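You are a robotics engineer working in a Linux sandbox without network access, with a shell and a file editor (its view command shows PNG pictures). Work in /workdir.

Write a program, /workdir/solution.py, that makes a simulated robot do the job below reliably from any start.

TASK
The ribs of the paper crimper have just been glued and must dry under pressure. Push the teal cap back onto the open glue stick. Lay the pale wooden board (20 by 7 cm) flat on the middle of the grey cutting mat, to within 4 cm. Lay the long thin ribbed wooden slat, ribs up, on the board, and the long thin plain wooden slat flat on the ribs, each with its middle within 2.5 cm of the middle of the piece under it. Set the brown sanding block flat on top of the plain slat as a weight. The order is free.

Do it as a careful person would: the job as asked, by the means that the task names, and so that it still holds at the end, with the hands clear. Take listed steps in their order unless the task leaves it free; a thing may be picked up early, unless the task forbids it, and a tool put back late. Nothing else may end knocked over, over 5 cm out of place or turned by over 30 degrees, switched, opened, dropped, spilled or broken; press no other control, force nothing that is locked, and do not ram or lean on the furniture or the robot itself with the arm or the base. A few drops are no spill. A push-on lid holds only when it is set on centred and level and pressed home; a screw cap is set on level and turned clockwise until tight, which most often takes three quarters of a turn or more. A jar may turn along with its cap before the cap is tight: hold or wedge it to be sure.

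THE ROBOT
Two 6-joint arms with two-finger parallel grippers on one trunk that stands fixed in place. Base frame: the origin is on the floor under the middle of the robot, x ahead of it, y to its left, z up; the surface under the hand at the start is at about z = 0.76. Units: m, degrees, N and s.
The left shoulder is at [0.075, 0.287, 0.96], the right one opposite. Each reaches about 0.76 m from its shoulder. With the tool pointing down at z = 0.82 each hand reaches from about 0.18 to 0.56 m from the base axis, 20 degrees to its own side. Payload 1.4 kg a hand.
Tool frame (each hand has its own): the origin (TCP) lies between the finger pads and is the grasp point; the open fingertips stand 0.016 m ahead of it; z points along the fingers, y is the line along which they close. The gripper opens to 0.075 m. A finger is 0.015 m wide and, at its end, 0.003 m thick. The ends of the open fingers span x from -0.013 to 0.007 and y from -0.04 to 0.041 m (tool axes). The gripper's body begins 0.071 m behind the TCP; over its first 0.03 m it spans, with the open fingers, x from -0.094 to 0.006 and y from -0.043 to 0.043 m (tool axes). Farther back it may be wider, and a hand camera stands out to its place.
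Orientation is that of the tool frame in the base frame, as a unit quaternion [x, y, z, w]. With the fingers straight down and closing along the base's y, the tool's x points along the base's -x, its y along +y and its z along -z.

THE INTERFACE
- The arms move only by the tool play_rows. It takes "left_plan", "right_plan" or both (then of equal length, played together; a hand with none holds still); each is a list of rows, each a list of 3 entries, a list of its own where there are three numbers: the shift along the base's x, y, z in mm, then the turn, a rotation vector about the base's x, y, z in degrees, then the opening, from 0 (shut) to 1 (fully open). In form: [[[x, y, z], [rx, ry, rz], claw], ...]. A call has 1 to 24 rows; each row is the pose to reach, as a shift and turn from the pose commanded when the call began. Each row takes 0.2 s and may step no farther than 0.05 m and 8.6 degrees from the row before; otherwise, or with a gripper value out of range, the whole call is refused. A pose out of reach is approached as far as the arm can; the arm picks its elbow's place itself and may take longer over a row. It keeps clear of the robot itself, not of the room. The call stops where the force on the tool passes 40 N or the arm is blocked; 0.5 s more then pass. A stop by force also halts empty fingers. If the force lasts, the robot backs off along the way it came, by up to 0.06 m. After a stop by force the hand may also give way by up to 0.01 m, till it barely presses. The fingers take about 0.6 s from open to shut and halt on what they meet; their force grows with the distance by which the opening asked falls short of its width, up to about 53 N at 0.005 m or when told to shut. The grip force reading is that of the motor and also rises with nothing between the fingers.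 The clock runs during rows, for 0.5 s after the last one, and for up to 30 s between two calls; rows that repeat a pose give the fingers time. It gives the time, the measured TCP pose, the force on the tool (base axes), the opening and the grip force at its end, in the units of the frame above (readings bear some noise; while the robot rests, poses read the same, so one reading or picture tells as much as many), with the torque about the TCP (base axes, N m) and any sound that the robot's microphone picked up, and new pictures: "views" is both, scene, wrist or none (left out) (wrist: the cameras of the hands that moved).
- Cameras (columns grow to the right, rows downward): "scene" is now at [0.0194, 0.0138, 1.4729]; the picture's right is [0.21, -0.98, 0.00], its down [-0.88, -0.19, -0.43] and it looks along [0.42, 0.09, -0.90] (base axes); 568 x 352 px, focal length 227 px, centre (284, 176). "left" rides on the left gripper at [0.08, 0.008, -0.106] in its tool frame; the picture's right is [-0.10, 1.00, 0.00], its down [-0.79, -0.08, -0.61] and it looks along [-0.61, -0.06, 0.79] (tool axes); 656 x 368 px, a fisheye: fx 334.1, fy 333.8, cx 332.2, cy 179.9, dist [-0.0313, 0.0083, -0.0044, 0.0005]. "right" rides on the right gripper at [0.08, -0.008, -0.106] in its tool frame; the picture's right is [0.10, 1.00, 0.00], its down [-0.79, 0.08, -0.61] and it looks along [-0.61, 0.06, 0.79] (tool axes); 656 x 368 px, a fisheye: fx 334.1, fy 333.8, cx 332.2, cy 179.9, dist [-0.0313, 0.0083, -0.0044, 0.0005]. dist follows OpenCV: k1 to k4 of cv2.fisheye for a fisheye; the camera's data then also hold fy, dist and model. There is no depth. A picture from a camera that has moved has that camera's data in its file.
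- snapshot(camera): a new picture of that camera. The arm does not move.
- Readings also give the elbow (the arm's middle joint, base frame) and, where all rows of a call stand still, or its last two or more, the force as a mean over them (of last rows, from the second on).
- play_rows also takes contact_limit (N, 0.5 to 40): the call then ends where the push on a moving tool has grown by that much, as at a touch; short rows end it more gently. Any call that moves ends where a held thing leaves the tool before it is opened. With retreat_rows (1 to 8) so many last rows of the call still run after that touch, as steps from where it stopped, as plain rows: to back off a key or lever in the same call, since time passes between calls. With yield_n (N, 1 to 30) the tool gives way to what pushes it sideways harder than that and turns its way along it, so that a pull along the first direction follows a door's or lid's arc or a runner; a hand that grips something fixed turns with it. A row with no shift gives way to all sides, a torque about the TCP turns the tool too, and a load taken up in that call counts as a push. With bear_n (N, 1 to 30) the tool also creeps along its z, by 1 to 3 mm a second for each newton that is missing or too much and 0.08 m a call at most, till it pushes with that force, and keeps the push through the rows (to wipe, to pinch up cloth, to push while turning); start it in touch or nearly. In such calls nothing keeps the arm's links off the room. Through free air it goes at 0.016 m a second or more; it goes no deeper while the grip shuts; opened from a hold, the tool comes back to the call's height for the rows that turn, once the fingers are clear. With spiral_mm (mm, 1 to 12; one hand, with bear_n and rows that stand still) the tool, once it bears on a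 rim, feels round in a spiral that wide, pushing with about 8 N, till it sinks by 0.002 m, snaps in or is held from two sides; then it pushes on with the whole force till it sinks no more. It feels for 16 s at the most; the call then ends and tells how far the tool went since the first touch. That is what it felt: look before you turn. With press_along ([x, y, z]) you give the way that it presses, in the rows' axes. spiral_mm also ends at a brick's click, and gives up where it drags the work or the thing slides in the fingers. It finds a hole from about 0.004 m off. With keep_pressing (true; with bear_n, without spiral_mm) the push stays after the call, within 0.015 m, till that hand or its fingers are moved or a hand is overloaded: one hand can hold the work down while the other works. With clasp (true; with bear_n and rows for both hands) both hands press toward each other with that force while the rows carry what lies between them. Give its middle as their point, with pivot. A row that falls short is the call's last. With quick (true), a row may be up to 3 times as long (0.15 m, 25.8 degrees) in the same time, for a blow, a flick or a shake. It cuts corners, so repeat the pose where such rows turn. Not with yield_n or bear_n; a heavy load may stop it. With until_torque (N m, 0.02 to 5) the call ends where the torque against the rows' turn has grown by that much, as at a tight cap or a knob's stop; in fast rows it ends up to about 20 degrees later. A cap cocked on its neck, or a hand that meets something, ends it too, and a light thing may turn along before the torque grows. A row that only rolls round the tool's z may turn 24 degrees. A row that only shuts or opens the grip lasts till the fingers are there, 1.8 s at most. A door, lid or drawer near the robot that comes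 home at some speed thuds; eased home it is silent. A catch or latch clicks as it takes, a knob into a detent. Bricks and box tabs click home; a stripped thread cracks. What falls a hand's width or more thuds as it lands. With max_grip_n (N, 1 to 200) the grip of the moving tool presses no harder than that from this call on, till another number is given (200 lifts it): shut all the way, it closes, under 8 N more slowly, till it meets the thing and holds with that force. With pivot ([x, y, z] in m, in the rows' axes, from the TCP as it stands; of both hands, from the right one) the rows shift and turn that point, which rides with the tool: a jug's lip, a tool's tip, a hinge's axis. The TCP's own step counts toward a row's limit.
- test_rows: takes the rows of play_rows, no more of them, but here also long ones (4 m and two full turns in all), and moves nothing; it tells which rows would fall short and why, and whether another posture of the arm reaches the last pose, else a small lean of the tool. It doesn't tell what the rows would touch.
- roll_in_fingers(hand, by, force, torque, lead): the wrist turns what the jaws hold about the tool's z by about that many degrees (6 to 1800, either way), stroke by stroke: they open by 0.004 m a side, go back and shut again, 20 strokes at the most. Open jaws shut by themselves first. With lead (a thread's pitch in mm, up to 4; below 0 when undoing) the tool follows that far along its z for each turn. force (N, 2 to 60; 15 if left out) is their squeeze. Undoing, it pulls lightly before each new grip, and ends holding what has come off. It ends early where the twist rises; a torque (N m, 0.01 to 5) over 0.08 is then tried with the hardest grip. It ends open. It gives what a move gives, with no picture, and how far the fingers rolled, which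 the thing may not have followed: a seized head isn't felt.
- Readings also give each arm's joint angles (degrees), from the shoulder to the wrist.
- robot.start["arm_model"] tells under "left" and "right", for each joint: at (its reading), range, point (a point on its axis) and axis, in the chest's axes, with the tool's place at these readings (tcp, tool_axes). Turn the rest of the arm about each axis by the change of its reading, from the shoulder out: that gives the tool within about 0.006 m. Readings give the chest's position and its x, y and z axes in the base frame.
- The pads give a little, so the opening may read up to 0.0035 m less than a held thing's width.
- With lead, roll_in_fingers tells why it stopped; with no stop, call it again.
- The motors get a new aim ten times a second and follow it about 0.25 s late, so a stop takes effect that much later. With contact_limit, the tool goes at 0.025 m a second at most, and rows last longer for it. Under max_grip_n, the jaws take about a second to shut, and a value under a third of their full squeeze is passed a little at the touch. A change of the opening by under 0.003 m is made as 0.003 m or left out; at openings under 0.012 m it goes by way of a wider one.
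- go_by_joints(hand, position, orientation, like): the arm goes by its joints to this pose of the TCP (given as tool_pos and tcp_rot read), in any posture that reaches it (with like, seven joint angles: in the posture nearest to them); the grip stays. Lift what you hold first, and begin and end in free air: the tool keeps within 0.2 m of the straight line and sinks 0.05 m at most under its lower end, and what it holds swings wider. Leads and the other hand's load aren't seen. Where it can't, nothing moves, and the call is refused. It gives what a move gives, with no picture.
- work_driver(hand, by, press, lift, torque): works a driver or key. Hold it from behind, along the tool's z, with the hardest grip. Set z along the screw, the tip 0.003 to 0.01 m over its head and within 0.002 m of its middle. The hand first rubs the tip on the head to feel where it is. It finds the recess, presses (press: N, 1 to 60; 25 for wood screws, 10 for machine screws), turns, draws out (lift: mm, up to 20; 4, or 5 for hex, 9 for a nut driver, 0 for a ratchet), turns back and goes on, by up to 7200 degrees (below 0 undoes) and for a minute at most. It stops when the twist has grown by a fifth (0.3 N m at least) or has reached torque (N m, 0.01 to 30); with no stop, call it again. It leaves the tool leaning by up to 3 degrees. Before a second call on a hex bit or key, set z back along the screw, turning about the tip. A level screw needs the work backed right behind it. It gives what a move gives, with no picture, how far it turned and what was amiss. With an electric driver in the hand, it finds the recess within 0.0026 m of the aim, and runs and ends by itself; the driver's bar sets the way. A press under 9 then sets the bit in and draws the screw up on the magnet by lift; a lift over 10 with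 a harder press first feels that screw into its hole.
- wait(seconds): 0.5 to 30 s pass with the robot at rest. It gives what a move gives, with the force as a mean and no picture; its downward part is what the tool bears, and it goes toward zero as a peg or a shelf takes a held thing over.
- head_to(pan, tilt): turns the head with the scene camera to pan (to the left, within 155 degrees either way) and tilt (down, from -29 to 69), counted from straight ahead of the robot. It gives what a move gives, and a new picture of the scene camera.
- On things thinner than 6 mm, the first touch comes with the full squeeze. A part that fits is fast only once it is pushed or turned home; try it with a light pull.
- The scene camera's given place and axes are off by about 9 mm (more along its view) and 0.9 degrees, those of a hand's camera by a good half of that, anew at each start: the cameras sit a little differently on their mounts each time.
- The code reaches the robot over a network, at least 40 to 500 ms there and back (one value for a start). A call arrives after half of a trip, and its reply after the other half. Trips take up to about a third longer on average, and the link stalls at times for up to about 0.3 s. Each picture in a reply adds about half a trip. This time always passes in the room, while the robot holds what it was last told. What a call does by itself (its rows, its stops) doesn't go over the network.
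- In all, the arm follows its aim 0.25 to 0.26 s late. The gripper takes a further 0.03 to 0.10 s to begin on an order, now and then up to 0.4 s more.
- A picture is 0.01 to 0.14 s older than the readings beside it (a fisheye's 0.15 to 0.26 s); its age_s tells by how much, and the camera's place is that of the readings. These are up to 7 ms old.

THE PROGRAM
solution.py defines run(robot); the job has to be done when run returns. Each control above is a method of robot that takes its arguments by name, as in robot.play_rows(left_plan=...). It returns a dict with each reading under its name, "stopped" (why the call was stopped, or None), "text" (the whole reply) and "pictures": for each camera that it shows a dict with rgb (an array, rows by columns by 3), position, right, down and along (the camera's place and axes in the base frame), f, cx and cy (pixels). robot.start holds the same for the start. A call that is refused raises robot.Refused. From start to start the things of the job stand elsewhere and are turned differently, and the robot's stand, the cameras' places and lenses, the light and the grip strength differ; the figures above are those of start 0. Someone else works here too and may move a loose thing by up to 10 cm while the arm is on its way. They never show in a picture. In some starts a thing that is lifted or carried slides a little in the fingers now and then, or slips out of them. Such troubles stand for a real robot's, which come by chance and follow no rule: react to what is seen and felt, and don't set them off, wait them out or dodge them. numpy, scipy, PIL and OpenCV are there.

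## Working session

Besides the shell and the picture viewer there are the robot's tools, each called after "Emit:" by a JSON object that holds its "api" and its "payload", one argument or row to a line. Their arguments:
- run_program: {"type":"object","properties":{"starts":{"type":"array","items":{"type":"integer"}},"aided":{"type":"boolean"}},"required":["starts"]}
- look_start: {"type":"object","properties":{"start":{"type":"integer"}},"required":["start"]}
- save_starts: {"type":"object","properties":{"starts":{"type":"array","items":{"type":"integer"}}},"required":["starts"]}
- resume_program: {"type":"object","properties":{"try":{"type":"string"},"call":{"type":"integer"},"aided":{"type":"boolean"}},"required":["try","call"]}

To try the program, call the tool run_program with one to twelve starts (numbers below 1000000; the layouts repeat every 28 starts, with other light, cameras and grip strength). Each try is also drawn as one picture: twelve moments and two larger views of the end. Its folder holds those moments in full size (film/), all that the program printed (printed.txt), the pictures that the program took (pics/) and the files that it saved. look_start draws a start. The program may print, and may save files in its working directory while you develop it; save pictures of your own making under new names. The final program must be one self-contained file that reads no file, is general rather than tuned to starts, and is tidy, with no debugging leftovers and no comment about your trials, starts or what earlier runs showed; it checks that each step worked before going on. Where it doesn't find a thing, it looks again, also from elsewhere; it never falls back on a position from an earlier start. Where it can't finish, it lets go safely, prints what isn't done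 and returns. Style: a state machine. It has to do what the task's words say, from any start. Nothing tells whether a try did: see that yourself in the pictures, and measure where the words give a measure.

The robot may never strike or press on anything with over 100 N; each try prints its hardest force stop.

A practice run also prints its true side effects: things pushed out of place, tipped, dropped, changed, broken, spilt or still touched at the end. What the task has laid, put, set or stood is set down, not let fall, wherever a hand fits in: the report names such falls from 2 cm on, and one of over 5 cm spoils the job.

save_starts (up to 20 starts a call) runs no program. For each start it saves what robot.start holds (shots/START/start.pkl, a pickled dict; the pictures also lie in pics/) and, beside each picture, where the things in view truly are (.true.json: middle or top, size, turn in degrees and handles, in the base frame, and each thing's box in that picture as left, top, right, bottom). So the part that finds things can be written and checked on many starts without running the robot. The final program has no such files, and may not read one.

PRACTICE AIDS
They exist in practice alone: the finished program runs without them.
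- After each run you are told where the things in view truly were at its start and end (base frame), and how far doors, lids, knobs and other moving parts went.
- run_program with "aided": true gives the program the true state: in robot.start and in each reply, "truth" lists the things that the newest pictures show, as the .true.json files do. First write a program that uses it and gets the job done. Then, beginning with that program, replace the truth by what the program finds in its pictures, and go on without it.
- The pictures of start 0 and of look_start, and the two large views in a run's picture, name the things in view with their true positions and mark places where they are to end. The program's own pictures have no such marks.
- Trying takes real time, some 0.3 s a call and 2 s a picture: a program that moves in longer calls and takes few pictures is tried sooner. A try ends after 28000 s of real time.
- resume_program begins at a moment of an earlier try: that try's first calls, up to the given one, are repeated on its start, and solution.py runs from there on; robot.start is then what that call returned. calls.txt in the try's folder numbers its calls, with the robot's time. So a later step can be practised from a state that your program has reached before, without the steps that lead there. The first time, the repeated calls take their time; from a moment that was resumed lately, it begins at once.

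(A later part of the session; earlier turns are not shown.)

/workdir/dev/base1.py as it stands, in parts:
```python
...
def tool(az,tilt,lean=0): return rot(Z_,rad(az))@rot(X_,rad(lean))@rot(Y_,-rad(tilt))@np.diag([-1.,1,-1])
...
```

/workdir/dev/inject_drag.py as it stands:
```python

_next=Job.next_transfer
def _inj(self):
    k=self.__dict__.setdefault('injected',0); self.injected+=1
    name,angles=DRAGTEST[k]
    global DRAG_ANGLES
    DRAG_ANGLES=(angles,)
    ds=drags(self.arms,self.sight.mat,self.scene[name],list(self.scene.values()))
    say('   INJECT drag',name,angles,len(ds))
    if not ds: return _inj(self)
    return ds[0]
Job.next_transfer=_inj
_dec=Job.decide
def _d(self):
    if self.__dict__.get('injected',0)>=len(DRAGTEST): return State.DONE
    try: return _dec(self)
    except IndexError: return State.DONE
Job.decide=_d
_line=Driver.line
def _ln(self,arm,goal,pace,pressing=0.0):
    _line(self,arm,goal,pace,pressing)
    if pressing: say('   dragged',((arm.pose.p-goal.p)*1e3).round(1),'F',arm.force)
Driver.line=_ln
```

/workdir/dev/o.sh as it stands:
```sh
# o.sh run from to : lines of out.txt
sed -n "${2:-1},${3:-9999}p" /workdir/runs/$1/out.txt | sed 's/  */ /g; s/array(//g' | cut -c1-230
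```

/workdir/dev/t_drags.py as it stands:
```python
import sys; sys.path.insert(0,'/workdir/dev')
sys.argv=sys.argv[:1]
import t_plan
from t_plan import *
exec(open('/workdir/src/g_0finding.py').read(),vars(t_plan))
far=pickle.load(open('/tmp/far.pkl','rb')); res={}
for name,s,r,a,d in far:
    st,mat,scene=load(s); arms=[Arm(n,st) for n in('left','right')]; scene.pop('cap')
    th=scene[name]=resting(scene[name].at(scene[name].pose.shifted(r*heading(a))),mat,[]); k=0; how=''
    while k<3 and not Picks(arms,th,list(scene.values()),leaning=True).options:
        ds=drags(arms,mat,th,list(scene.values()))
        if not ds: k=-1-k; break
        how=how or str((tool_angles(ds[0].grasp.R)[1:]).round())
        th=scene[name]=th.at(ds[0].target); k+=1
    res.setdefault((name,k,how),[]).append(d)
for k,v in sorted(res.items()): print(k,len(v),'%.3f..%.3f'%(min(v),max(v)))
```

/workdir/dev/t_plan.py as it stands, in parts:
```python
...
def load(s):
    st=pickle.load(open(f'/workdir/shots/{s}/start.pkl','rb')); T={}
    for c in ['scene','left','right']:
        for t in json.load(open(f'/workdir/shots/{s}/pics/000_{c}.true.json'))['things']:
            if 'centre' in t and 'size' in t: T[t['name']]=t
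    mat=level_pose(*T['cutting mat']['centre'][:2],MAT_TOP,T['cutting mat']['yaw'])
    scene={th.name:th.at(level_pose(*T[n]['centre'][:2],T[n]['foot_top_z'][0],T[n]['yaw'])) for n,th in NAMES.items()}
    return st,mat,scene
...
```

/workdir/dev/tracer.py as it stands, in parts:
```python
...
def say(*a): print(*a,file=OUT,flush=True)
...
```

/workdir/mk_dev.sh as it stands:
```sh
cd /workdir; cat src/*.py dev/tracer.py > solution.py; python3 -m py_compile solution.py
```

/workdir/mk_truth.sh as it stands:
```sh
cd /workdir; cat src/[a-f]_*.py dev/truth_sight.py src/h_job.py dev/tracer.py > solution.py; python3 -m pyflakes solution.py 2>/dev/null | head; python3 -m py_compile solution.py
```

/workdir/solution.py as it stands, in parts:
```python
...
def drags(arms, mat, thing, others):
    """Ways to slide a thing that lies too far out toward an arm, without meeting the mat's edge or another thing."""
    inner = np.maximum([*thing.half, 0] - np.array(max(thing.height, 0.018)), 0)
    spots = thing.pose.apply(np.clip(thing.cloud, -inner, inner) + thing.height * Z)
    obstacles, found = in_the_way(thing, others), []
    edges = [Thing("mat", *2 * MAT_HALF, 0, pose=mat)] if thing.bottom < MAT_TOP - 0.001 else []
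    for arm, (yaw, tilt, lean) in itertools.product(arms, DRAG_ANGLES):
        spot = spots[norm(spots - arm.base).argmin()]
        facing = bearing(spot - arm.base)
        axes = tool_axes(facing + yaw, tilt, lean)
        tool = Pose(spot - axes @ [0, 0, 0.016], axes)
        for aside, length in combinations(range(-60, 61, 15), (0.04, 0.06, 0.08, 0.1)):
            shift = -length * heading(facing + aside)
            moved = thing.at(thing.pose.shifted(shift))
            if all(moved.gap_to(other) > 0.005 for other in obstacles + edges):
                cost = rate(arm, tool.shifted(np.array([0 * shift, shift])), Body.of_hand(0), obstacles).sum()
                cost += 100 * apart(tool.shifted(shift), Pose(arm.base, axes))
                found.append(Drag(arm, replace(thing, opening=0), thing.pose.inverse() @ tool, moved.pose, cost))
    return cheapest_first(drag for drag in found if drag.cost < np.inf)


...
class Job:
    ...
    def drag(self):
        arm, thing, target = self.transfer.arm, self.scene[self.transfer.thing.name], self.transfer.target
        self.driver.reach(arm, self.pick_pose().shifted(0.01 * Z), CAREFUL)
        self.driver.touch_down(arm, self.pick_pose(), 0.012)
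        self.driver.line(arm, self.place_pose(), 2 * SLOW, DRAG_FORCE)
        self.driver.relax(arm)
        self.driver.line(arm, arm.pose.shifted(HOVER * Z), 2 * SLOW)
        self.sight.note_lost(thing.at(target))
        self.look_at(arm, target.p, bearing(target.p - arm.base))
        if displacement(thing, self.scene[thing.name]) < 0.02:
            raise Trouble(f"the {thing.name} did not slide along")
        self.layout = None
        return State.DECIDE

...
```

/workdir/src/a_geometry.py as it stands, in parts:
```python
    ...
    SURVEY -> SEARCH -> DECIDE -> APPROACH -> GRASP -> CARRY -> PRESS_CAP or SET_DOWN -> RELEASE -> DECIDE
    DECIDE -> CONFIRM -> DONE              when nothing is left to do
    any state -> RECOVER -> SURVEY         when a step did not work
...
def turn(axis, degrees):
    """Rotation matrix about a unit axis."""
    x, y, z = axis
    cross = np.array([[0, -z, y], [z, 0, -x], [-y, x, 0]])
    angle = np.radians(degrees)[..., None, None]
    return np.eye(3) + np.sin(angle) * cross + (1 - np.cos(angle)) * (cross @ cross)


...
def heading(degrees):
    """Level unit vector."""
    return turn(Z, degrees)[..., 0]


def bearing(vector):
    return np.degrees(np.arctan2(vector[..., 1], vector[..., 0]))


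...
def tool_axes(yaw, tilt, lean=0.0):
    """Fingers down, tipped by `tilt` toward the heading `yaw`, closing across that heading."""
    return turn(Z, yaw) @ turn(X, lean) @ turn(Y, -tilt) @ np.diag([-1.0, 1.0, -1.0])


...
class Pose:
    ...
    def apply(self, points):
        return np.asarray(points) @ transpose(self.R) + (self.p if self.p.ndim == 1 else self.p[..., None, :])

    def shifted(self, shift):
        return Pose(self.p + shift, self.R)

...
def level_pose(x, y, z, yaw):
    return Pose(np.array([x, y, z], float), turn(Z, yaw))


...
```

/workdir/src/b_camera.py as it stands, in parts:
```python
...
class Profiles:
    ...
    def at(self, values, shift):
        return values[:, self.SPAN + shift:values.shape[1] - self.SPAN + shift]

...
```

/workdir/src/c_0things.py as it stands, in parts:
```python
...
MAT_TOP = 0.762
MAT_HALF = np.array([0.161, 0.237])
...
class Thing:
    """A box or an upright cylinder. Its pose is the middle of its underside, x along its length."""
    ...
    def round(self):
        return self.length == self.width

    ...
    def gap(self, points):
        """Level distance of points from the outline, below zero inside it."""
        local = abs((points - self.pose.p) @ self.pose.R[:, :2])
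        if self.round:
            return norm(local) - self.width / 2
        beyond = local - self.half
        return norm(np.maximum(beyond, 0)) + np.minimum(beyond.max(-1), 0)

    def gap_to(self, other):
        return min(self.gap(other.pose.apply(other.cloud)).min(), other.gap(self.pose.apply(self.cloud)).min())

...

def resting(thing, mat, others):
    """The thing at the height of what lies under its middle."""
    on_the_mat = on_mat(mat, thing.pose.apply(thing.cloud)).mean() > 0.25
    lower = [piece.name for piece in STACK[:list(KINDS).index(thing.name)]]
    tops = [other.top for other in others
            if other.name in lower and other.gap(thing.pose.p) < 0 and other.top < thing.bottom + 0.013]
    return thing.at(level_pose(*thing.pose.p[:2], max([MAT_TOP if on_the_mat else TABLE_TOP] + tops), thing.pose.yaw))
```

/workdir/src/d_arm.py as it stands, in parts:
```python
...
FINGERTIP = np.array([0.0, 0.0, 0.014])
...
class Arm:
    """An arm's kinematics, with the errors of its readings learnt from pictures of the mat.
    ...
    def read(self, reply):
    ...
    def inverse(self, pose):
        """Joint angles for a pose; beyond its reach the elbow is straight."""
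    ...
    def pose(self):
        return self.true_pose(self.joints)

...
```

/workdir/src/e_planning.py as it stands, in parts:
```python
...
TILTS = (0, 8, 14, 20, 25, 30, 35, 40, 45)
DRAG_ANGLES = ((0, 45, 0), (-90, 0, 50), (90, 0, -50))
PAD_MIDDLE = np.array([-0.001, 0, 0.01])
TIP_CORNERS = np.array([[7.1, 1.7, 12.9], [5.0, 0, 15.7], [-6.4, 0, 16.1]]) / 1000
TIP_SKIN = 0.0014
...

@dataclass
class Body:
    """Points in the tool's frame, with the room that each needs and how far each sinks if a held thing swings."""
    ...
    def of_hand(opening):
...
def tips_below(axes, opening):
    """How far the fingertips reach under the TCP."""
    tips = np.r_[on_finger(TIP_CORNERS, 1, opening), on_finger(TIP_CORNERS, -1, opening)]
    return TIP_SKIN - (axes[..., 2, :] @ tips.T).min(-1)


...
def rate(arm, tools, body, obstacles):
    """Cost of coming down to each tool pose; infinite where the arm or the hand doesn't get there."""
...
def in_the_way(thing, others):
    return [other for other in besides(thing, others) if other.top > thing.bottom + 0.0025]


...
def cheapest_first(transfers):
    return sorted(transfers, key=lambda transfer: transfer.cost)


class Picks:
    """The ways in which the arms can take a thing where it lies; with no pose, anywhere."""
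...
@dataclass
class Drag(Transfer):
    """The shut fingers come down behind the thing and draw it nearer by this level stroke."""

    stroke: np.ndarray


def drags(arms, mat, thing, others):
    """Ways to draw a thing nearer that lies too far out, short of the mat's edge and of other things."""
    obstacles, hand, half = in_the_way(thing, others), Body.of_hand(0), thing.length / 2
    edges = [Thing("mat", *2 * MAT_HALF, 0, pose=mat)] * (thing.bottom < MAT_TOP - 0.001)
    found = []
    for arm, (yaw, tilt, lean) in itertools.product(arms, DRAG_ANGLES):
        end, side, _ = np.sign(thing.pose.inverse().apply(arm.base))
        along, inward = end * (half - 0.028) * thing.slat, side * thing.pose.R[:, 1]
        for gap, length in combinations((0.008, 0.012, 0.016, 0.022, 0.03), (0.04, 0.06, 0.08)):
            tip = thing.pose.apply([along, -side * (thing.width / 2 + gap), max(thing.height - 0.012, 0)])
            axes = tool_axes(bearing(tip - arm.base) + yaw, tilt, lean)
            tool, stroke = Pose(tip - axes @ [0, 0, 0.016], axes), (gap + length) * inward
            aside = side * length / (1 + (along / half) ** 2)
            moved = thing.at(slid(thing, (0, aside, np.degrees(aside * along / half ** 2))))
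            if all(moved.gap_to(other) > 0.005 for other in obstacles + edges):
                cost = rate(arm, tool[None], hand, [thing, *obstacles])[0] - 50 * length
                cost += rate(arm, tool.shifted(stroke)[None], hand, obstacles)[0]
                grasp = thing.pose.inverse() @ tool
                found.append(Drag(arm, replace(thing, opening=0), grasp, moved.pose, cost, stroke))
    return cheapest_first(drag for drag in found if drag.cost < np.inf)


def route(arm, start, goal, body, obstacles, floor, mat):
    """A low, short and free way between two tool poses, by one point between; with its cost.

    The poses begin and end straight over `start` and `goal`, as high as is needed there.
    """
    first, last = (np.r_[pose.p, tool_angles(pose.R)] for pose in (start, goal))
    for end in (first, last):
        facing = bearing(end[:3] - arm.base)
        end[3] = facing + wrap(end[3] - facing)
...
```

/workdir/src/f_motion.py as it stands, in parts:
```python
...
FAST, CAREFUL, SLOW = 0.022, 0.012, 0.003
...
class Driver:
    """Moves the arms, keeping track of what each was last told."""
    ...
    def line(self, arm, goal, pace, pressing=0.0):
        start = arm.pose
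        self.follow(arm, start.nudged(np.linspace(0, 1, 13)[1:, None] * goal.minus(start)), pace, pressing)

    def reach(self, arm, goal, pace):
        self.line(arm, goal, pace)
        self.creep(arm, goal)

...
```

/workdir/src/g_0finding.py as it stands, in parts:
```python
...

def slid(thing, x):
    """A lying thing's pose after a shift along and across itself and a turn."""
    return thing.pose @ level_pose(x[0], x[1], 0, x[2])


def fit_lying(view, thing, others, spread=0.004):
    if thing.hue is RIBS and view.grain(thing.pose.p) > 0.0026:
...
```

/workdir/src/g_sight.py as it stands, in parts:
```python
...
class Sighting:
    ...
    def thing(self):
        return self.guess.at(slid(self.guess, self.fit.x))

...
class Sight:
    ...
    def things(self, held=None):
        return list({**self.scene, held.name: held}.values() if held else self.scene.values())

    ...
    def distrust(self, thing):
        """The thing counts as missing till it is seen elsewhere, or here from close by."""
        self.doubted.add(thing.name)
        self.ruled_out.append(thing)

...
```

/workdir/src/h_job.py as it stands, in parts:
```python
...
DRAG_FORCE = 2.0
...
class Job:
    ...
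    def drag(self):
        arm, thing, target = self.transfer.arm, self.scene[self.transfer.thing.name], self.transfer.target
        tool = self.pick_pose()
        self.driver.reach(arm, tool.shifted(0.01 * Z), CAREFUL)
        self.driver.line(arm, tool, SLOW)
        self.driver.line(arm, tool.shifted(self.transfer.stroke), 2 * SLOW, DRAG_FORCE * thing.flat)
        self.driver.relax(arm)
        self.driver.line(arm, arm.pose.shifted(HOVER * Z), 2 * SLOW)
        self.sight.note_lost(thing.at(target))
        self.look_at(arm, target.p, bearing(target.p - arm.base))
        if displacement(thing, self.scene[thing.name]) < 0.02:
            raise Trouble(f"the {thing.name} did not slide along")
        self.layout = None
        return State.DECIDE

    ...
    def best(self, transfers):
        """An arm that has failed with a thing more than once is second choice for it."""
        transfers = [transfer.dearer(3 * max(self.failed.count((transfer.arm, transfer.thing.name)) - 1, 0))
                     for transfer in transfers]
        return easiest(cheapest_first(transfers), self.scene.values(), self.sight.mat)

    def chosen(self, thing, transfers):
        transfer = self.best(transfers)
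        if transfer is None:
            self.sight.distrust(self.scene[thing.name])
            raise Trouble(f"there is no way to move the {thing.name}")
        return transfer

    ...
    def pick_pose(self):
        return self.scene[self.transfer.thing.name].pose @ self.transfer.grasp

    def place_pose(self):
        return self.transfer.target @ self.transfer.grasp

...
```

```bash
cd /workdir && python3 - <<'E'
def sub(f,a,b):
    s=open(f).read(); assert s.count(a)==1,(f,a,s.count(a)); open(f,'w').write(s.replace(a,b))
t='''def slid(thing, x):
    """A lying thing's pose after a shift along and across itself and a turn."""
    return thing.pose @ level_pose(x[0], x[1], 0, x[2])


'''
sub('src/g_0finding.py',t,'')
sub('src/c_0things.py','def resting(',t+'def resting(')
sub('src/e_planning.py','''pose=mat)] * (thing.bottom < MAT_TOP - 0.001)''','''pose=mat)] if thing.bottom < MAT_TOP - 0.001 else []''')
E
sed -i '/g_0finding/d' dev/t_drags.py; python3 dev/t_drags.py
```

```text
('board', -1, '') 2 0.581..0.585
('board', 1, '[45.  0.]') 1 0.556..0.556
('ribbed slat', -2, '[-0. 50.]') 3 0.671..0.691
('ribbed slat', -1, '') 30 0.652..0.716
('ribbed slat', 1, '[  0. -50.]') 1 0.657..0.657
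('ribbed slat', 1, '[ -0. -50.]') 1 0.639..0.639
('ribbed slat', 1, '[ 0. 50.]') 6 0.656..0.689
('ribbed slat', 1, '[-0. 50.]') 66 0.642..0.692
('ribbed slat', 1, '[45.  0.]') 6 0.602..0.623
('ribbed slat', 1, '[45. -0.]') 1 0.624..0.624
('sanding block', -1, '') 38 0.585..0.638
('sanding block', 1, '[-0. 50.]') 1 0.635..0.635
('sanding block', 1, '[45.  0.]') 2 0.593..0.593
```

```bash
cd /workdir && sh mk_dev.sh && cat dev/inject_drag.py >> solution.py && cat >> solution.py <<'E'
_run=run
def run(robot):
    global DRAGTEST
    k=int(abs(robot.start['pictures']['scene']['position'][0])*1e5)%3
    A=[(0,45,0),(-90,0,50),(90,0,-50)]
    DRAGTEST=[('ribbed slat',A[k]),('sanding block',A[(k+1)%3]),('board',A[(k+2)%3])]
    _run(robot)
E
python3 -m py_compile solution.py
```

```text
(no output)
```

Emit:
{"api": "run_program", "payload": {
  "starts": [9,14,42],
  "aided": true
}}

```text
start 9: the program ran to its end; ended at 142 s after 51 calls; force stops 0; side effects: none; picture: runs/043_start9/film.png
truly, at the start (base frame, m): glue stick middle [0.321, -0.075, 0.806], turned -129.0 degrees; scrap board middle [0.456, -0.144, 0.768], turned -141.0 degrees; cutting mat top [0.517, 0.019, 0.762], turned -45.0 degrees; three-rib crimper slat middle [0.771, -0.112, 0.762], turned 45.0 degrees; spare slat middle [0.286, 0.138, 0.762], turned 45.0 degrees; sanding block middle [0.578, 0.12, 0.777], turned 102.0 degrees; glue stick cap middle [0.332, -0.021, 0.774], turned -45.0 degrees; cutting mat middle [0.517, 0.019, 0.761], turned -45.0 degrees
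truly, at the end (base frame, m): glue stick middle [0.321, -0.075, 0.806], turned -129.0 degrees; scrap board middle [0.43, -0.107, 0.768], turned -147.0 degrees; cutting mat top [0.517, 0.019, 0.762], turned -45.0 degrees; three-rib crimper slat middle [0.732, -0.065, 0.762], turned 38.0 degrees; spare slat middle [0.286, 0.138, 0.762], turned 45.0 degrees; sanding block middle [0.579, 0.12, 0.777], turned 102.0 degrees; glue stick cap middle [0.333, -0.021, 0.774], turned -45.0 degrees; cutting mat middle [0.517, 0.019, 0.761], turned -45.0 degrees; pen button middle [0.647, -0.41, 0.767], slid to -0.0 (shut 0.0, open 0.005); ballpoint pen middle [0.7, -0.371, 0.768], turned -144.0 degrees
truly, parts that move: pen button slides from 0 (shut) to 5 (open) mm: -0 at the start, -0 to -0 on the way, -0 at the end; spring clamp arm turns from 0 (shut) to 36 (open) degrees: -0 at the start, -0 to -0 on the way, -0 at the end

start 14: the program ran to its end; ended at 47 s after 13 calls; force stops 0; side effects: none; picture: runs/043_start14/film.png
truly, at the start (base frame, m): glue stick middle [0.415, 0.029, 0.806], turned -59.0 degrees; scrap board middle [0.494, -0.153, 0.768], turned -112.0 degrees; cutting mat top [0.517, 0.019, 0.762], turned -45.0 degrees; three-rib crimper slat middle [0.772, -0.161, 0.762], turned 45.0 degrees; spare slat middle [0.43, 0.228, 0.762], turned 45.0 degrees; sanding block middle [0.602, 0.157, 0.777], turned 83.0 degrees; glue stick cap middle [0.332, -0.021, 0.774], turned -45.0 degrees; cutting mat middle [0.517, 0.019, 0.761], turned -45.0 degrees
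truly, at the end (base frame, m): glue stick middle [0.415, 0.029, 0.806], turned -59.0 degrees; scrap board middle [0.494, -0.153, 0.768], turned -112.0 degrees; cutting mat top [0.517, 0.019, 0.762], turned -45.0 degrees; three-rib crimper slat middle [0.772, -0.161, 0.762], turned 45.0 degrees; spare slat middle [0.43, 0.228, 0.762], turned 45.0 degrees; sanding block middle [0.602, 0.157, 0.777], turned 83.0 degrees; cutting mat middle [0.517, 0.019, 0.761], turned -45.0 degrees; glue stick cap middle [0.332, -0.021, 0.774], turned -45.0 degrees
truly, parts that move: pen button slides from 0 (shut) to 5 (open) mm: -0 at the start, -0 to -0 on the way, -0 at the end

start 42: the program ran to its end; ended at 99 s after 36 calls; force stops 0; side effects: none; picture: runs/043_start42/film.png
truly, at the start (base frame, m): glue stick middle [0.415, 0.029, 0.806], turned -59.0 degrees; scrap board middle [0.494, -0.153, 0.768], turned -112.0 degrees; cutting mat top [0.517, 0.019, 0.762], turned -45.0 degrees; three-rib crimper slat middle [0.772, -0.161, 0.762], turned 45.0 degrees; spare slat middle [0.43, 0.228, 0.762], turned 45.0 degrees; sanding block middle [0.602, 0.157, 0.777], turned 83.0 degrees; glue stick cap middle [0.332, -0.021, 0.774], turned -45.0 degrees; cutting mat middle [0.517, 0.019, 0.761], turned -45.0 degrees
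truly, at the end (base frame, m): glue stick middle [0.415, 0.029, 0.806], turned -59.0 degrees; scrap board middle [0.494, -0.153, 0.768], turned -112.0 degrees; cutting mat top [0.517, 0.019, 0.762], turned -45.0 degrees; three-rib crimper slat middle [0.751, -0.137, 0.762], turned 41.0 degrees; spare slat middle [0.43, 0.228, 0.762], turned 45.0 degrees; sanding block middle [0.602, 0.157, 0.777], turned 83.0 degrees; ballpoint pen middle [0.7, -0.37, 0.768], turned -144.0 degrees; cutting mat middle [0.517, 0.019, 0.761], turned -45.0 degrees; pen button middle [0.647, -0.409, 0.767], slid to -0.0 (shut 0.0, open 0.005); glue stick cap middle [0.332, -0.021, 0.774], turned -45.0 degrees; pink bag print middle [0.875, -0.399, 0.771], its own corners [[0.877, -0.654, 0.76], [1.113, -0.305, 0.76], [0.874, -0.143, 0.76], [0.637, -0.492, 0.76]], 100% lying open
truly, parts that move: pen button slides from 0 (shut) to 5 (open) mm: -0 at the start, -0 to -0 on the way, -0 at the end
```

```bash
cd /workdir && for s in 9 14 42; do echo $s; sh dev/o.sh 043_start$s | grep -v 'surve\|searc' | cut -c1-150; done
```

```text
9
 INJECT drag ribbed slat (-90, 0, 50) 6
== ribbed slat right tilt -0 lean 50 off 80 cost -2.1 [ 0.772 -0.115 0.76 ] 45 -> [ 0.738 -0.081 0.76 ] 30 0s t=42 call 12
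 look 3 r appro 242/244 j3.6 *ribbed[0.1 2.4 0.5 0.2 0. ] 
 look 4 r appro 0/0 j0.0 *ribbed[2.9 0.9 0.5 0.2 0. ] 
 dragged [ 5. -7.3 1.2] F [ 3.1 -0.4 -0.8]
 look 5 r drag 275/275 j0.5 ~ribbed34 *ribbed[ 1.5 0.5 0.5 -0.1 0. ] 
 INJECT drag sanding block (90, 0, -50) 0
 INJECT drag board (0, 45, 0) 4
== board right tilt 45 lean 0 off -9 cost -0.1 [ 0.46 -0.148 0.762] 39 -> [ 0.435 -0.117 0.762] 39 0s t=104 call 35
 look 6 r appro 383/392 j2.9 *board[-0.7 -0.5 0. -0.1 0. ] 
 look 7 r appro 361/361 j5.8 *board[-0.3 -0.7 0. -0.2 0. ] 
 dragged [6.2 1.6 5.1] F [2.3 0.4 0.4]
 look 8 r drag 304/307 j0.7 ~board16 *board[ 0.1 -0.3 0. 0.1 0. ] 
end t=141 call 51
14
 INJECT drag ribbed slat (0, 45, 0) 0
 INJECT drag sanding block (-90, 0, 50) 0
 INJECT drag board (90, 0, -50) 0
!! decide IndexError('list index out of range') call 13
end t=46 call 13
42
 INJECT drag ribbed slat (90, 0, -50) 1
== ribbed slat right tilt -0 lean -50 off -84 cost 0.0 [ 0.775 -0.143 0.76 ] 45 -> [ 0.758 -0.126 0.76 ] 38 0s t=43 call 13
 look 3 r appro 236/236 j4.7 *ribbed[ 0.7 1.8 0.5 -0.1 0. ] 
 look 4 r appro 0/0 j0.0 ~ribbed8 *ribbed[ 4.3 -5.2 0.5 -0.4 0. ] 
 dragged [ 1.5 -5.9 -0. ] F [ 3.9 -0.9 0.9]
 look 5 r drag 241/242 j1.4 ~ribbed16 *ribbed[0. 0.5 0.5 0.2 0. ] 
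 INJECT drag sanding block (0, 45, 0) 0
 INJECT drag board (-90, 0, 50) 0
!! decide IndexError('list index out of range') call 36
end t=99 call 36
```

```bash
cd /workdir && python3 - <<'E'
def sub(f,a,b):
    s=open(f).read(); assert s.count(a)==1,(f,a,s.count(a)); open(f,'w').write(s.replace(a,b))
s=open('src/e_planning.py').read()
i,j=s.index('@dataclass\nclass Drag('),s.index('def route(arm')
s=s[:i]+'''class Drag(Transfer):
    """The shut fingers come down behind the thing and draw it nearer."""


def drags(arms, mat, thing, others):
    """Ways to draw nearer a thing that lies too far out, short of the mat's edge and of other things."""
    hand, obstacles, found = Body.of_hand(0), in_the_way(thing, others), []
    edges = [Thing("mat", *2 * MAT_HALF, 0, pose=mat)] if thing.bottom < MAT_TOP - 0.001 else []
    for arm, (yaw, tilt, lean), length in itertools.product(arms, DRAG_ANGLES, (0.06, 0.08, 0.1)):
        end, side, _ = np.sign(thing.pose.inverse().apply(arm.base))
        inward = side * thing.pose.R[:, 1]
        edge = thing.pose.apply([end * (thing.length / 2 - 0.02) * thing.slat, -side * thing.width / 2, 0])
        axes = tool_axes(bearing(edge - arm.base) + yaw, tilt, lean)
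        places = edge - np.arange(0.008, 0.045, 0.004)[:, None] * inward - axes @ FINGERTIP
        places[:, 2] = max(thing.top - 0.008, thing.bottom) + tips_below(axes, 0)
        tools, moved = Pose(places, axes), thing.at(thing.pose.shifted(length * inward))
        cost = rate(arm, tools, hand, [thing, *obstacles]) + rate(arm, tools.shifted(length * inward), hand, obstacles)
        if cost.min() < np.inf and all(moved.gap_to(other) > 0 for other in obstacles + edges):
            grasp = thing.pose.inverse() @ tools[cost.argmin()]
            found.append(Drag(arm, replace(thing, opening=0), grasp, moved.pose, cost.min() - 50 * length))
    return cheapest_first(found)


'''+s[j:]
open('src/e_planning.py','w').write(s)
sub('src/h_job.py','''        tool = self.pick_pose()
        self.driver.reach(arm, tool.shifted(0.01 * Z), CAREFUL)
        self.driver.line(arm, tool, SLOW)
        self.driver.line(arm, tool.shifted(self.transfer.stroke), 2 * SLOW, DRAG_FORCE * thing.flat)
''','''        self.driver.reach(arm, self.pick_pose().shifted(0.01 * Z), CAREFUL)
        self.driver.line(arm, self.pick_pose(), SLOW)
        self.driver.line(arm, self.place_pose(), 2 * SLOW, DRAG_FORCE * thing.flat)
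''')
E
sed -i "s/how=how or str((tool_angles(ds\[0\].grasp.R)\[1:\]).round())/how=how or str((tool_angles(ds[0].grasp.R)[1:]).round()+0)/; s/th=scene\[name\]=th.at(ds\[0\].target); k+=1/th=scene[name]=th.at(th.pose.shifted(.65*(ds[0].target.p-th.pose.p)).turned(Z,-7*th.slat)); k+=1/" dev/t_drags.py; python3 dev/t_drags.py
```

```text
('board', 1, '[45.  0.]') 3 0.556..0.585
('ribbed slat', -2, '[ 0. 50.]') 2 0.688..0.691
('ribbed slat', -1, '') 25 0.652..0.716
('ribbed slat', 1, '[ 0. 50.]') 80 0.639..0.697
('ribbed slat', 1, '[45.  0.]') 7 0.602..0.624
('sanding block', -1, '') 11 0.586..0.638
('sanding block', 1, '[  0. -50.]') 17 0.587..0.630
('sanding block', 1, '[ 0. 50.]') 10 0.589..0.635
('sanding block', 1, '[45.  0.]') 3 0.585..0.595
```

```bash
cd /workdir && cat > dev/t_drags2.py <<'E'
import sys; sys.path.insert(0,'/workdir/dev')
sys.argv=sys.argv[:1]
from t_plan import *
far=pickle.load(open('/tmp/far.pkl','rb'))
for name,s,r,a,d in far:
    st,mat,scene=load(s); arms=[Arm(n,st) for n in('left','right')]; scene.pop('cap')
    th=scene[name]=resting(scene[name].at(scene[name].pose.shifted(r*heading(a))),mat,[])
    if not drags(arms,mat,th,list(scene.values())): print(name[:6],s,r,a,'%.3f'%d,th.pose.p,'%.0f'%(th.gap_to(Thing("mat", *2 * MAT_HALF, 0, pose=mat))*1e3),end=' | ')
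E
python3 dev/t_drags2.py; python3 - <<'E'
import pickle
st=pickle.load(open('/workdir/shots/0/start.pkl','rb')); print(st['arm_model']['right']['range'])
E
```

```text
sandin 3 0.095 15 0.611 [0.69  0.234 0.76 ] -26 | sandin 3 0.095 30 0.599 [0.68  0.257 0.76 ] -16 | sandin 8 0.095 -60 0.586 [0.621 0.003 0.762] -135 | sandin 8 0.095 -45 0.597 [0.641 0.018 0.762] -132 | ribbed 9 0.095 -30 0.699 [ 0.853 -0.16   0.76 ] 193 | ribbed 9 0.095 -15 0.710 [ 0.863 -0.137  0.76 ] 184 | ribbed 9 0.095 0 0.716 [ 0.866 -0.112  0.76 ] 168 | ribbed 9 0.095 15 0.716 [ 0.863 -0.087  0.76 ] 149 | ribbed 9 0.095 30 0.711 [ 0.853 -0.065  0.76 ] 126 | ribbed 9 0.095 45 0.700 [ 0.838 -0.045  0.76 ] 101 | ribbed 9 0.095 75 0.665 [ 0.796 -0.02   0.76 ] 54 | ribbed 14 0.075 0 0.692 [ 0.847 -0.161  0.76 ] 190 | ribbed 14 0.095 -30 0.698 [ 0.854 -0.208  0.76 ] 228 | ribbed 14 0.095 -15 0.708 [ 0.864 -0.186  0.76 ] 219 | ribbed 14 0.095 0 0.712 [ 0.867 -0.161  0.76 ] 204 | ribbed 14 0.095 15 0.711 [ 0.864 -0.136  0.76 ] 184 | ribbed 14 0.095 30 0.704 [ 0.854 -0.114  0.76 ] 161 | ribbed 15 0.075 30 0.678 [ 0.804 -0.003  0.76 ] 47 | ribbed 15 0.075 45 0.672 [0.792 0.013 0.76 ] 28 | ribbed 15 0.095 15 0.700 [ 0.831 -0.015  0.76 ] 75 | ribbed 15 0.095 30 0.698 [0.821 0.007 0.76 ] 52 | ribbed 15 0.095 45 0.690 [0.806 0.027 0.76 ] 28 | ribbed 15 0.095 60 0.677 [0.786 0.042 0.76 ] 3 | ribbed 21 0.075 30 0.669 [ 0.795 -0.005  0.76 ] 42 | ribbed 21 0.075 45 0.663 [0.783 0.011 0.76 ] 23 | ribbed 21 0.075 60 0.652 [0.767 0.023 0.76 ] 3 | ribbed 21 0.095 30 0.689 [0.812 0.005 0.76 ] 47 | ribbed 21 0.095 45 0.681 [0.797 0.025 0.76 ] 23 | ribbed 21 0.095 60 0.668 [0.777 0.04  0.76 ] -2 | sandin 21 0.095 0 0.628 [0.683 0.063 0.762] -109 | sandin 26 0.095 -45 0.628 [0.675 0.042 0.762] -79 | sandin 26 0.095 -30 0.636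 [0.69  0.062 0.762] -70 | sandin 26 0.095 -15 0.638 [0.7   0.084 0.762] -60 | sandin 26 0.095 0 0.635 [0.703 0.109 0.762] -50 | sandin 26 0.095 15 0.626 [0.7   0.134 0.76 ] -35 | sandin 26 0.095 30 0.613 [0.69  0.157 0.76 ] -26 | [[-148.0, 173.0], [-88.0, 118.0], [0.0, 0.0], [2.0, 175.0], [-88.0, 88.0], [2.0, 178.0], [-118.0, 118.0]]
```

```bash
cd /workdir && python3 - <<'E'
def sub(f,a,b):
    s=open(f).read(); assert s.count(a)==1,(f,a,s.count(a)); open(f,'w').write(s.replace(a,b))
sub('src/e_planning.py','''    hand, obstacles, found = Body''','''    if thing.round or thing.bottom > MAT_TOP + 0.001 or any(thing.gap(arm.base) < EASY_REACH for arm in arms):
        return []
    hand, obstacles, found = Body''')
sub('src/e_planning.py','(0.06, 0.08, 0.1)):','(0.04, 0.06, 0.08, 0.1)):')
sub('src/e_planning.py','''DRAG_ANGLES = ((0, 45, 0), (-90, 0, 50), (90, 0, -50))
''','''DRAG_ANGLES = ((0, 45, 0), (-90, 0, 50), (90, 0, -50))
EASY_REACH = 0.48
''')
sub('src/h_job.py','''        transfer = self.best(transfers)
        if transfer is None:
            self.sight.distrust(self.scene[thing.name])
''','''        """The best of the transfers; without one, a thing that lies too far out is drawn nearer first."""
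        thing = self.scene[thing.name]
        transfer = self.best(transfers) or next(iter(drags(self.arms, self.sight.mat, thing, self.scene.values())), None)
        if transfer is None:
            self.sight.distrust(thing)
''')
sub('src/h_job.py','self.scene[thing.name]) < 0.02:','self.scene[thing.name]) < 0.005:')
sub('src/a_geometry.py','''    DECIDE -> CONFIRM -> DONE              when nothing''','''    APPROACH -> DRAG -> DECIDE             when a thing lies too far out to be grasped
    DECIDE -> CONFIRM -> DONE              when nothing''')
E
awk 'length>120{print FILENAME": "FNR}' src/*.py
cat > dev/inject_drag.py <<'E'

_Picks=Picks.__init__
def _pk(self,arms,thing,others,leaning=False):
    _Picks(self,arms,thing,others,leaning)
    if thing.pose is not None and thing.name in LIMIT and thing.name not in DRAGGED and min(thing.gap(a.base) for a in arms)>LIMIT[thing.name]: self.options=[]
Picks.__init__=_pk
LIMIT={'ribbed slat':.5,'sanding block':.485}; DRAGGED=set()
_drags=drags
def drags(arms,mat,thing,others):
    if thing.slat and EXTREME:
        for L in np.arange(.08,.3,.01):
            ds=_drags(arms,mat,replace(thing,length=L),others)
            if ds:
                say('   INJECT short',L); return [replace(ds[0],thing=replace(ds[0].thing,length=thing.length))]
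    ds=_drags(arms,mat,thing,others)
    if not ds: DRAGGED.add(thing.name)
    return ds
_line=Driver.line
def _ln(self,arm,goal,pace,pressing=0.0):
    j=arm.joints; _line(self,arm,goal,pace,pressing)
    if STATE[0]=='drag' and pace==2*SLOW: say('   dragged',((arm.pose.p-goal.p)*1e3).round(1),'F',arm.force,j.round()); DRAGGED.add(JOB[0].transfer.thing.name)
Driver.line=_ln
_run=run
def run(robot):
    global EXTREME
    EXTREME=int(abs(robot.start['pictures']['scene']['position'][0])*1e5)%2
    _run(robot)
E
```

```text
src/h_job.py: 275
```

```bash
cd /workdir && python3 - <<'E'
def sub(f,a,b):
    s=open(f).read(); assert s.count(a)==1,(f,a,s.count(a)); open(f,'w').write(s.replace(a,b))
sub('src/e_planning.py','''def drags(arms, mat, thing, others):
    """Ways to draw nearer a thing that lies too far out, short of the mat's edge and of other things."""''','''def best_drag(arms, mat, thing, others):
    """How to draw a far thing nearer, short of the mat's edge and of other things; None if there is no way."""''')
sub('src/e_planning.py','''for arm in arms):
        return []
    hand, obstacles''','''for arm in arms):
        return None
    hand, obstacles''')
sub('src/e_planning.py','''    return cheapest_first(found)
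''','''    return min(found, key=lambda drag: drag.cost, default=None)
''')
sub('src/h_job.py','next(iter(drags(self.arms, self.sight.mat, thing, self.scene.values())), None)','best_drag(self.arms, self.sight.mat, thing, self.scene.values())')
s=open('dev/inject_drag.py').read().replace('_drags=drags','_drags=best_drag').replace('def drags','def best_drag').replace('[replace(ds[0],thing=replace(ds[0].thing,length=thing.length))]','replace(ds,thing=replace(ds.thing,length=thing.length))')
open('dev/inject_drag.py','w').write(s)
E
awk 'length>120{print FILENAME": "FNR}' src/*.py; sh mk_dev.sh && cat dev/inject_drag.py >> solution.py && python3 -m py_compile solution.py
```

```text
(no output)
```

Emit:
{"api": "run_program", "payload": {
  "starts": [9,14,55,15,54,35],
  "aided": true
}}

```text
start 9: the program ran to its end; ended at 648 s after 257 calls; force stops 0; side effects: none; picture: runs/044_start9/film.png
truly, at the start (base frame, m): glue stick middle [0.321, -0.075, 0.806], turned -129.0 degrees; scrap board middle [0.456, -0.144, 0.768], turned -141.0 degrees; cutting mat top [0.517, 0.019, 0.762], turned -45.0 degrees; three-rib crimper slat middle [0.771, -0.112, 0.762], turned 45.0 degrees; spare slat middle [0.286, 0.138, 0.762], turned 45.0 degrees; sanding block middle [0.578, 0.12, 0.777], turned 102.0 degrees; glue stick cap middle [0.332, -0.021, 0.774], turned -45.0 degrees; cutting mat middle [0.517, 0.019, 0.761], turned -45.0 degrees
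truly, at the end (base frame, m): glue stick middle [0.321, -0.075, 0.806], turned -129.0 degrees; scrap board middle [0.515, 0.018, 0.768], turned 170.0 degrees; cutting mat top [0.517, 0.019, 0.762], turned -45.0 degrees; three-rib crimper slat middle [0.517, 0.018, 0.776], turned -10.0 degrees; spare slat middle [0.513, 0.018, 0.78], turned 169.0 degrees; sanding block middle [0.512, 0.018, 0.797], turned 169.0 degrees; glue stick cap middle [0.321, -0.075, 0.844], turned -60.0 degrees
truly, parts that move: pen button slides from 0 (shut) to 5 (open) mm: -0 at the start, -0 to -0 on the way, -0 at the end; spring clamp arm turns from 0 (shut) to 36 (open) degrees: -0 at the start, -0 to -0 on the way, -0 at the end; spring clamp arm turns from 0 (shut) to 36 (open) degrees: -0 at the start, -0 to -0 on the way, -0 at the end; spring clamp arm turns from 0 (shut) to 36 (open) degrees: -0 at the start, -0 to -0 on the way, -0 at the end
Done: the cap is on, and the board, both slats and the block are stacked on the mat.

start 14: the program ran to its end; ended at 728 s after 277 calls; force stops 0; side effects: none; picture: runs/044_start14/film.png
truly, at the start (base frame, m): glue stick middle [0.415, 0.029, 0.806], turned -59.0 degrees; scrap board middle [0.494, -0.153, 0.768], turned -112.0 degrees; cutting mat top [0.517, 0.019, 0.762], turned -45.0 degrees; three-rib crimper slat middle [0.772, -0.161, 0.762], turned 45.0 degrees; spare slat middle [0.43, 0.228, 0.762], turned 45.0 degrees; sanding block middle [0.602, 0.157, 0.777], turned 83.0 degrees; glue stick cap middle [0.332, -0.021, 0.774], turned -45.0 degrees; cutting mat middle [0.517, 0.019, 0.761], turned -45.0 degrees
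truly, at the end (base frame, m): glue stick middle [0.415, 0.029, 0.806], turned -59.0 degrees; scrap board middle [0.515, 0.018, 0.768], turned -80.0 degrees; cutting mat top [0.517, 0.019, 0.762], turned -45.0 degrees; three-rib crimper slat middle [0.515, 0.017, 0.776], turned 99.0 degrees; spare slat middle [0.514, 0.017, 0.78], turned -81.0 degrees; sanding block middle [0.513, 0.018, 0.797], turned 99.0 degrees; glue stick cap middle [0.415, 0.029, 0.844], turned -106.0 degrees
truly, parts that move: pen button slides from 0 (shut) to 5 (open) mm: -0 at the start, -0 to -0 on the way, -0 at the end; spring clamp arm turns from 0 (shut) to 36 (open) degrees: -0 at the start, -0 to -0 on the way, -0 at the end; spring clamp arm turns from 0 (shut) to 36 (open) degrees: -0 at the start, -0 to -0 on the way, -0 at the end; spring clamp arm turns from 0 (shut) to 36 (open) degrees: -0 at the start, -0 to -0 on the way, -0 at the end
DECIDE: there is no way to move the sanding block
Done: the cap is on, and the board, both slats and the block are stacked on the mat.

start 55: the program ran to its end; ended at 682 s after 271 calls; force stops 0; side effects: none; picture: runs/044_start55/film.png
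truly, at the start (base frame, m): glue stick middle [0.349, 0.006, 0.806], turned 163.0 degrees; scrap board middle [0.479, -0.122, 0.768], turned 72.0 degrees; cutting mat top [0.482, -0.017, 0.762], turned -45.0 degrees; three-rib crimper slat middle [0.743, -0.203, 0.762], turned 45.0 degrees; spare slat middle [0.283, 0.192, 0.762], turned 45.0 degrees; sanding block middle [0.462, 0.075, 0.777], turned -67.0 degrees; glue stick cap middle [0.297, -0.057, 0.774], turned -45.0 degrees; cutting mat middle [0.482, -0.017, 0.761], turned -45.0 degrees; ballpoint pen middle [0.665, -0.406, 0.768], turned -144.0 degrees
truly, at the end (base frame, m): glue stick middle [0.349, 0.007, 0.806], turned 163.0 degrees; scrap board middle [0.48, -0.018, 0.768], turned -40.0 degrees; cutting mat top [0.482, -0.017, 0.762], turned -45.0 degrees; three-rib crimper slat middle [0.479, -0.018, 0.776], turned -40.0 degrees; spare slat middle [0.476, -0.017, 0.78], turned -39.0 degrees; sanding block middle [0.475, -0.016, 0.797], turned -40.0 degrees; glue stick cap middle [0.349, 0.007, 0.844], turned -135.0 degrees
truly, parts that move: pen button slides from 0 (shut) to 5 (open) mm: -0 at the start, -0 to -0 on the way, -0 at the end; spring clamp arm turns from 0 (shut) to 36 (open) degrees: -0 at the start, -0 to -0 on the way, -0 at the end; spring clamp arm turns from 0 (shut) to 36 (open) degrees: -0 at the start, -0 to -0 on the way, -0 at the end; spring clamp arm turns from 0 (shut) to 36 (open) degrees: -0 at the start, -0 to -0 on the way, -0 at the end
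Done: the cap is on, and the board, both slats and the block are stacked on the mat.

start 15: the program ran to its end; ended at 593 s after 236 calls; force stops 0; side effects: none; picture: runs/044_start15/film.png
truly, at the start (base frame, m): glue stick middle [0.449, 0.151, 0.806], turned 60.0 degrees; scrap board middle [0.507, -0.052, 0.768], turned -148.0 degrees; cutting mat top [0.517, 0.019, 0.762], turned -45.0 degrees; three-rib crimper slat middle [0.739, -0.04, 0.762], turned 45.0 degrees; spare slat middle [0.392, 0.202, 0.762], turned 45.0 degrees; sanding block middle [0.591, 0.168, 0.777], turned 145.0 degrees; glue stick cap middle [0.332, -0.021, 0.774], turned -45.0 degrees; cutting mat middle [0.517, 0.019, 0.761], turned -45.0 degrees
truly, at the end (base frame, m): glue stick middle [0.449, 0.15, 0.806], turned 60.0 degrees; scrap board middle [0.515, 0.018, 0.768], turned -179.0 degrees; cutting mat top [0.517, 0.019, 0.762], turned -45.0 degrees; three-rib crimper slat middle [0.517, 0.02, 0.776], turned 1.0 degrees; spare slat middle [0.515, 0.019, 0.78], turned 0.0 degrees; sanding block middle [0.513, 0.02, 0.797], turned -180.0 degrees; glue stick cap middle [0.449, 0.15, 0.844], turned -60.0 degrees
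truly, parts that move: pen button slides from 0 (shut) to 5 (open) mm: -0 at the start, -0 to -0 on the way, -0 at the end; spring clamp arm turns from 0 (shut) to 36 (open) degrees: -0 at the start, -0 to -0 on the way, -0 at the end; spring clamp arm turns from 0 (shut) to 36 (open) degrees: -0 at the start, -0 to -0 on the way, -0 at the end; spring clamp arm turns from 0 (shut) to 36 (open) degrees: -0 at the start, -0 to -0 on the way, -0 at the end
DECIDE: there is no way to move the ribbed slat
Done: the cap is on, and the board, both slats and the block are stacked on the mat.

start 54: the program ran to its end; ended at 608 s after 256 calls; force stops 0; side effects: none; picture: runs/044_start54/film.png
truly, at the start (base frame, m): glue stick middle [0.508, 0.059, 0.806], turned -134.0 degrees; scrap board middle [0.492, -0.066, 0.768], turned 111.0 degrees; cutting mat top [0.482, -0.017, 0.762], turned -45.0 degrees; three-rib crimper slat middle [0.687, -0.148, 0.762], turned 45.0 degrees; spare slat middle [0.44, 0.25, 0.762], turned 45.0 degrees; sanding block middle [0.608, 0.109, 0.777], turned 96.0 degrees; glue stick cap middle [0.297, -0.056, 0.774], turned -45.0 degrees; cutting mat middle [0.482, -0.017, 0.761], turned -45.0 degrees
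truly, at the end (base frame, m): glue stick middle [0.508, 0.059, 0.806], turned -134.0 degrees; scrap board middle [0.462, -0.035, 0.768], turned -29.0 degrees; three-rib crimper slat middle [0.462, -0.036, 0.776], turned -29.0 degrees; spare slat middle [0.463, -0.036, 0.78], turned -30.0 degrees; sanding block middle [0.462, -0.037, 0.797], turned 150.0 degrees
truly, parts that move: pen button slides from 0 (shut) to 5 (open) mm: -0 at the start, -0 to -0 on the way, -0 at the end; spring clamp arm turns from 0 (shut) to 36 (open) degrees: -0 at the start, -0 to -0 on the way, -0 at the end; spring clamp arm turns from 0 (shut) to 36 (open) degrees: -0 at the start, -0 to -0 on the way, -0 at the end; spring clamp arm turns from 0 (shut) to 36 (open) degrees: -0 at the start, -0 to -0 on the way, -0 at the end
DECIDE: there is no way to move the sanding block
Done: the cap is on, and the board, both slats and the block are stacked on the mat.

start 35: the program ran to its end; ended at 524 s after 217 calls; force stops 0; side effects: none; picture: runs/044_start35/film.png
truly, at the start (base frame, m): glue stick middle [0.313, -0.06, 0.806], turned -43.0 degrees; scrap board middle [0.533, -0.096, 0.768], turned 105.0 degrees; cutting mat top [0.552, -0.017, 0.762], turned -45.0 degrees; three-rib crimper slat middle [0.677, -0.294, 0.762], turned 45.0 degrees; spare slat middle [0.346, 0.062, 0.762], turned 45.0 degrees; sanding block middle [0.6, 0.157, 0.777], turned 126.0 degrees; glue stick cap middle [0.368, -0.057, 0.774], turned -45.0 degrees; cutting mat middle [0.552, -0.017, 0.761], turned -45.0 degrees
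truly, at the end (base frame, m): glue stick middle [0.313, -0.06, 0.806], turned -43.0 degrees; scrap board middle [0.551, -0.016, 0.768], turned 160.0 degrees; cutting mat top [0.552, -0.017, 0.762], turned -45.0 degrees; three-rib crimper slat middle [0.549, -0.015, 0.776], turned -20.0 degrees; spare slat middle [0.55, -0.015, 0.78], turned -20.0 degrees; sanding block middle [0.55, -0.016, 0.797], turned 160.0 degrees; glue stick cap middle [0.313, -0.06, 0.844], turned -15.0 degrees
truly, parts that move: pen button slides from 0 (shut) to 5 (open) mm: -0 at the start, -0 to -0 on the way, -0 at the end; spring clamp arm turns from 0 (shut) to 36 (open) degrees: -0 at the start, -0 to -0 on the way, -0 at the end; spring clamp arm turns from 0 (shut) to 36 (open) degrees: -0 at the start, -0 to -0 on the way, -0 at the end; spring clamp arm turns from 0 (shut) to 36 (open) degrees: -0 at the start, -0 to -0 on the way, -0 at the end
Done: the cap is on, and the board, both slats and the block are stacked on the mat.
```

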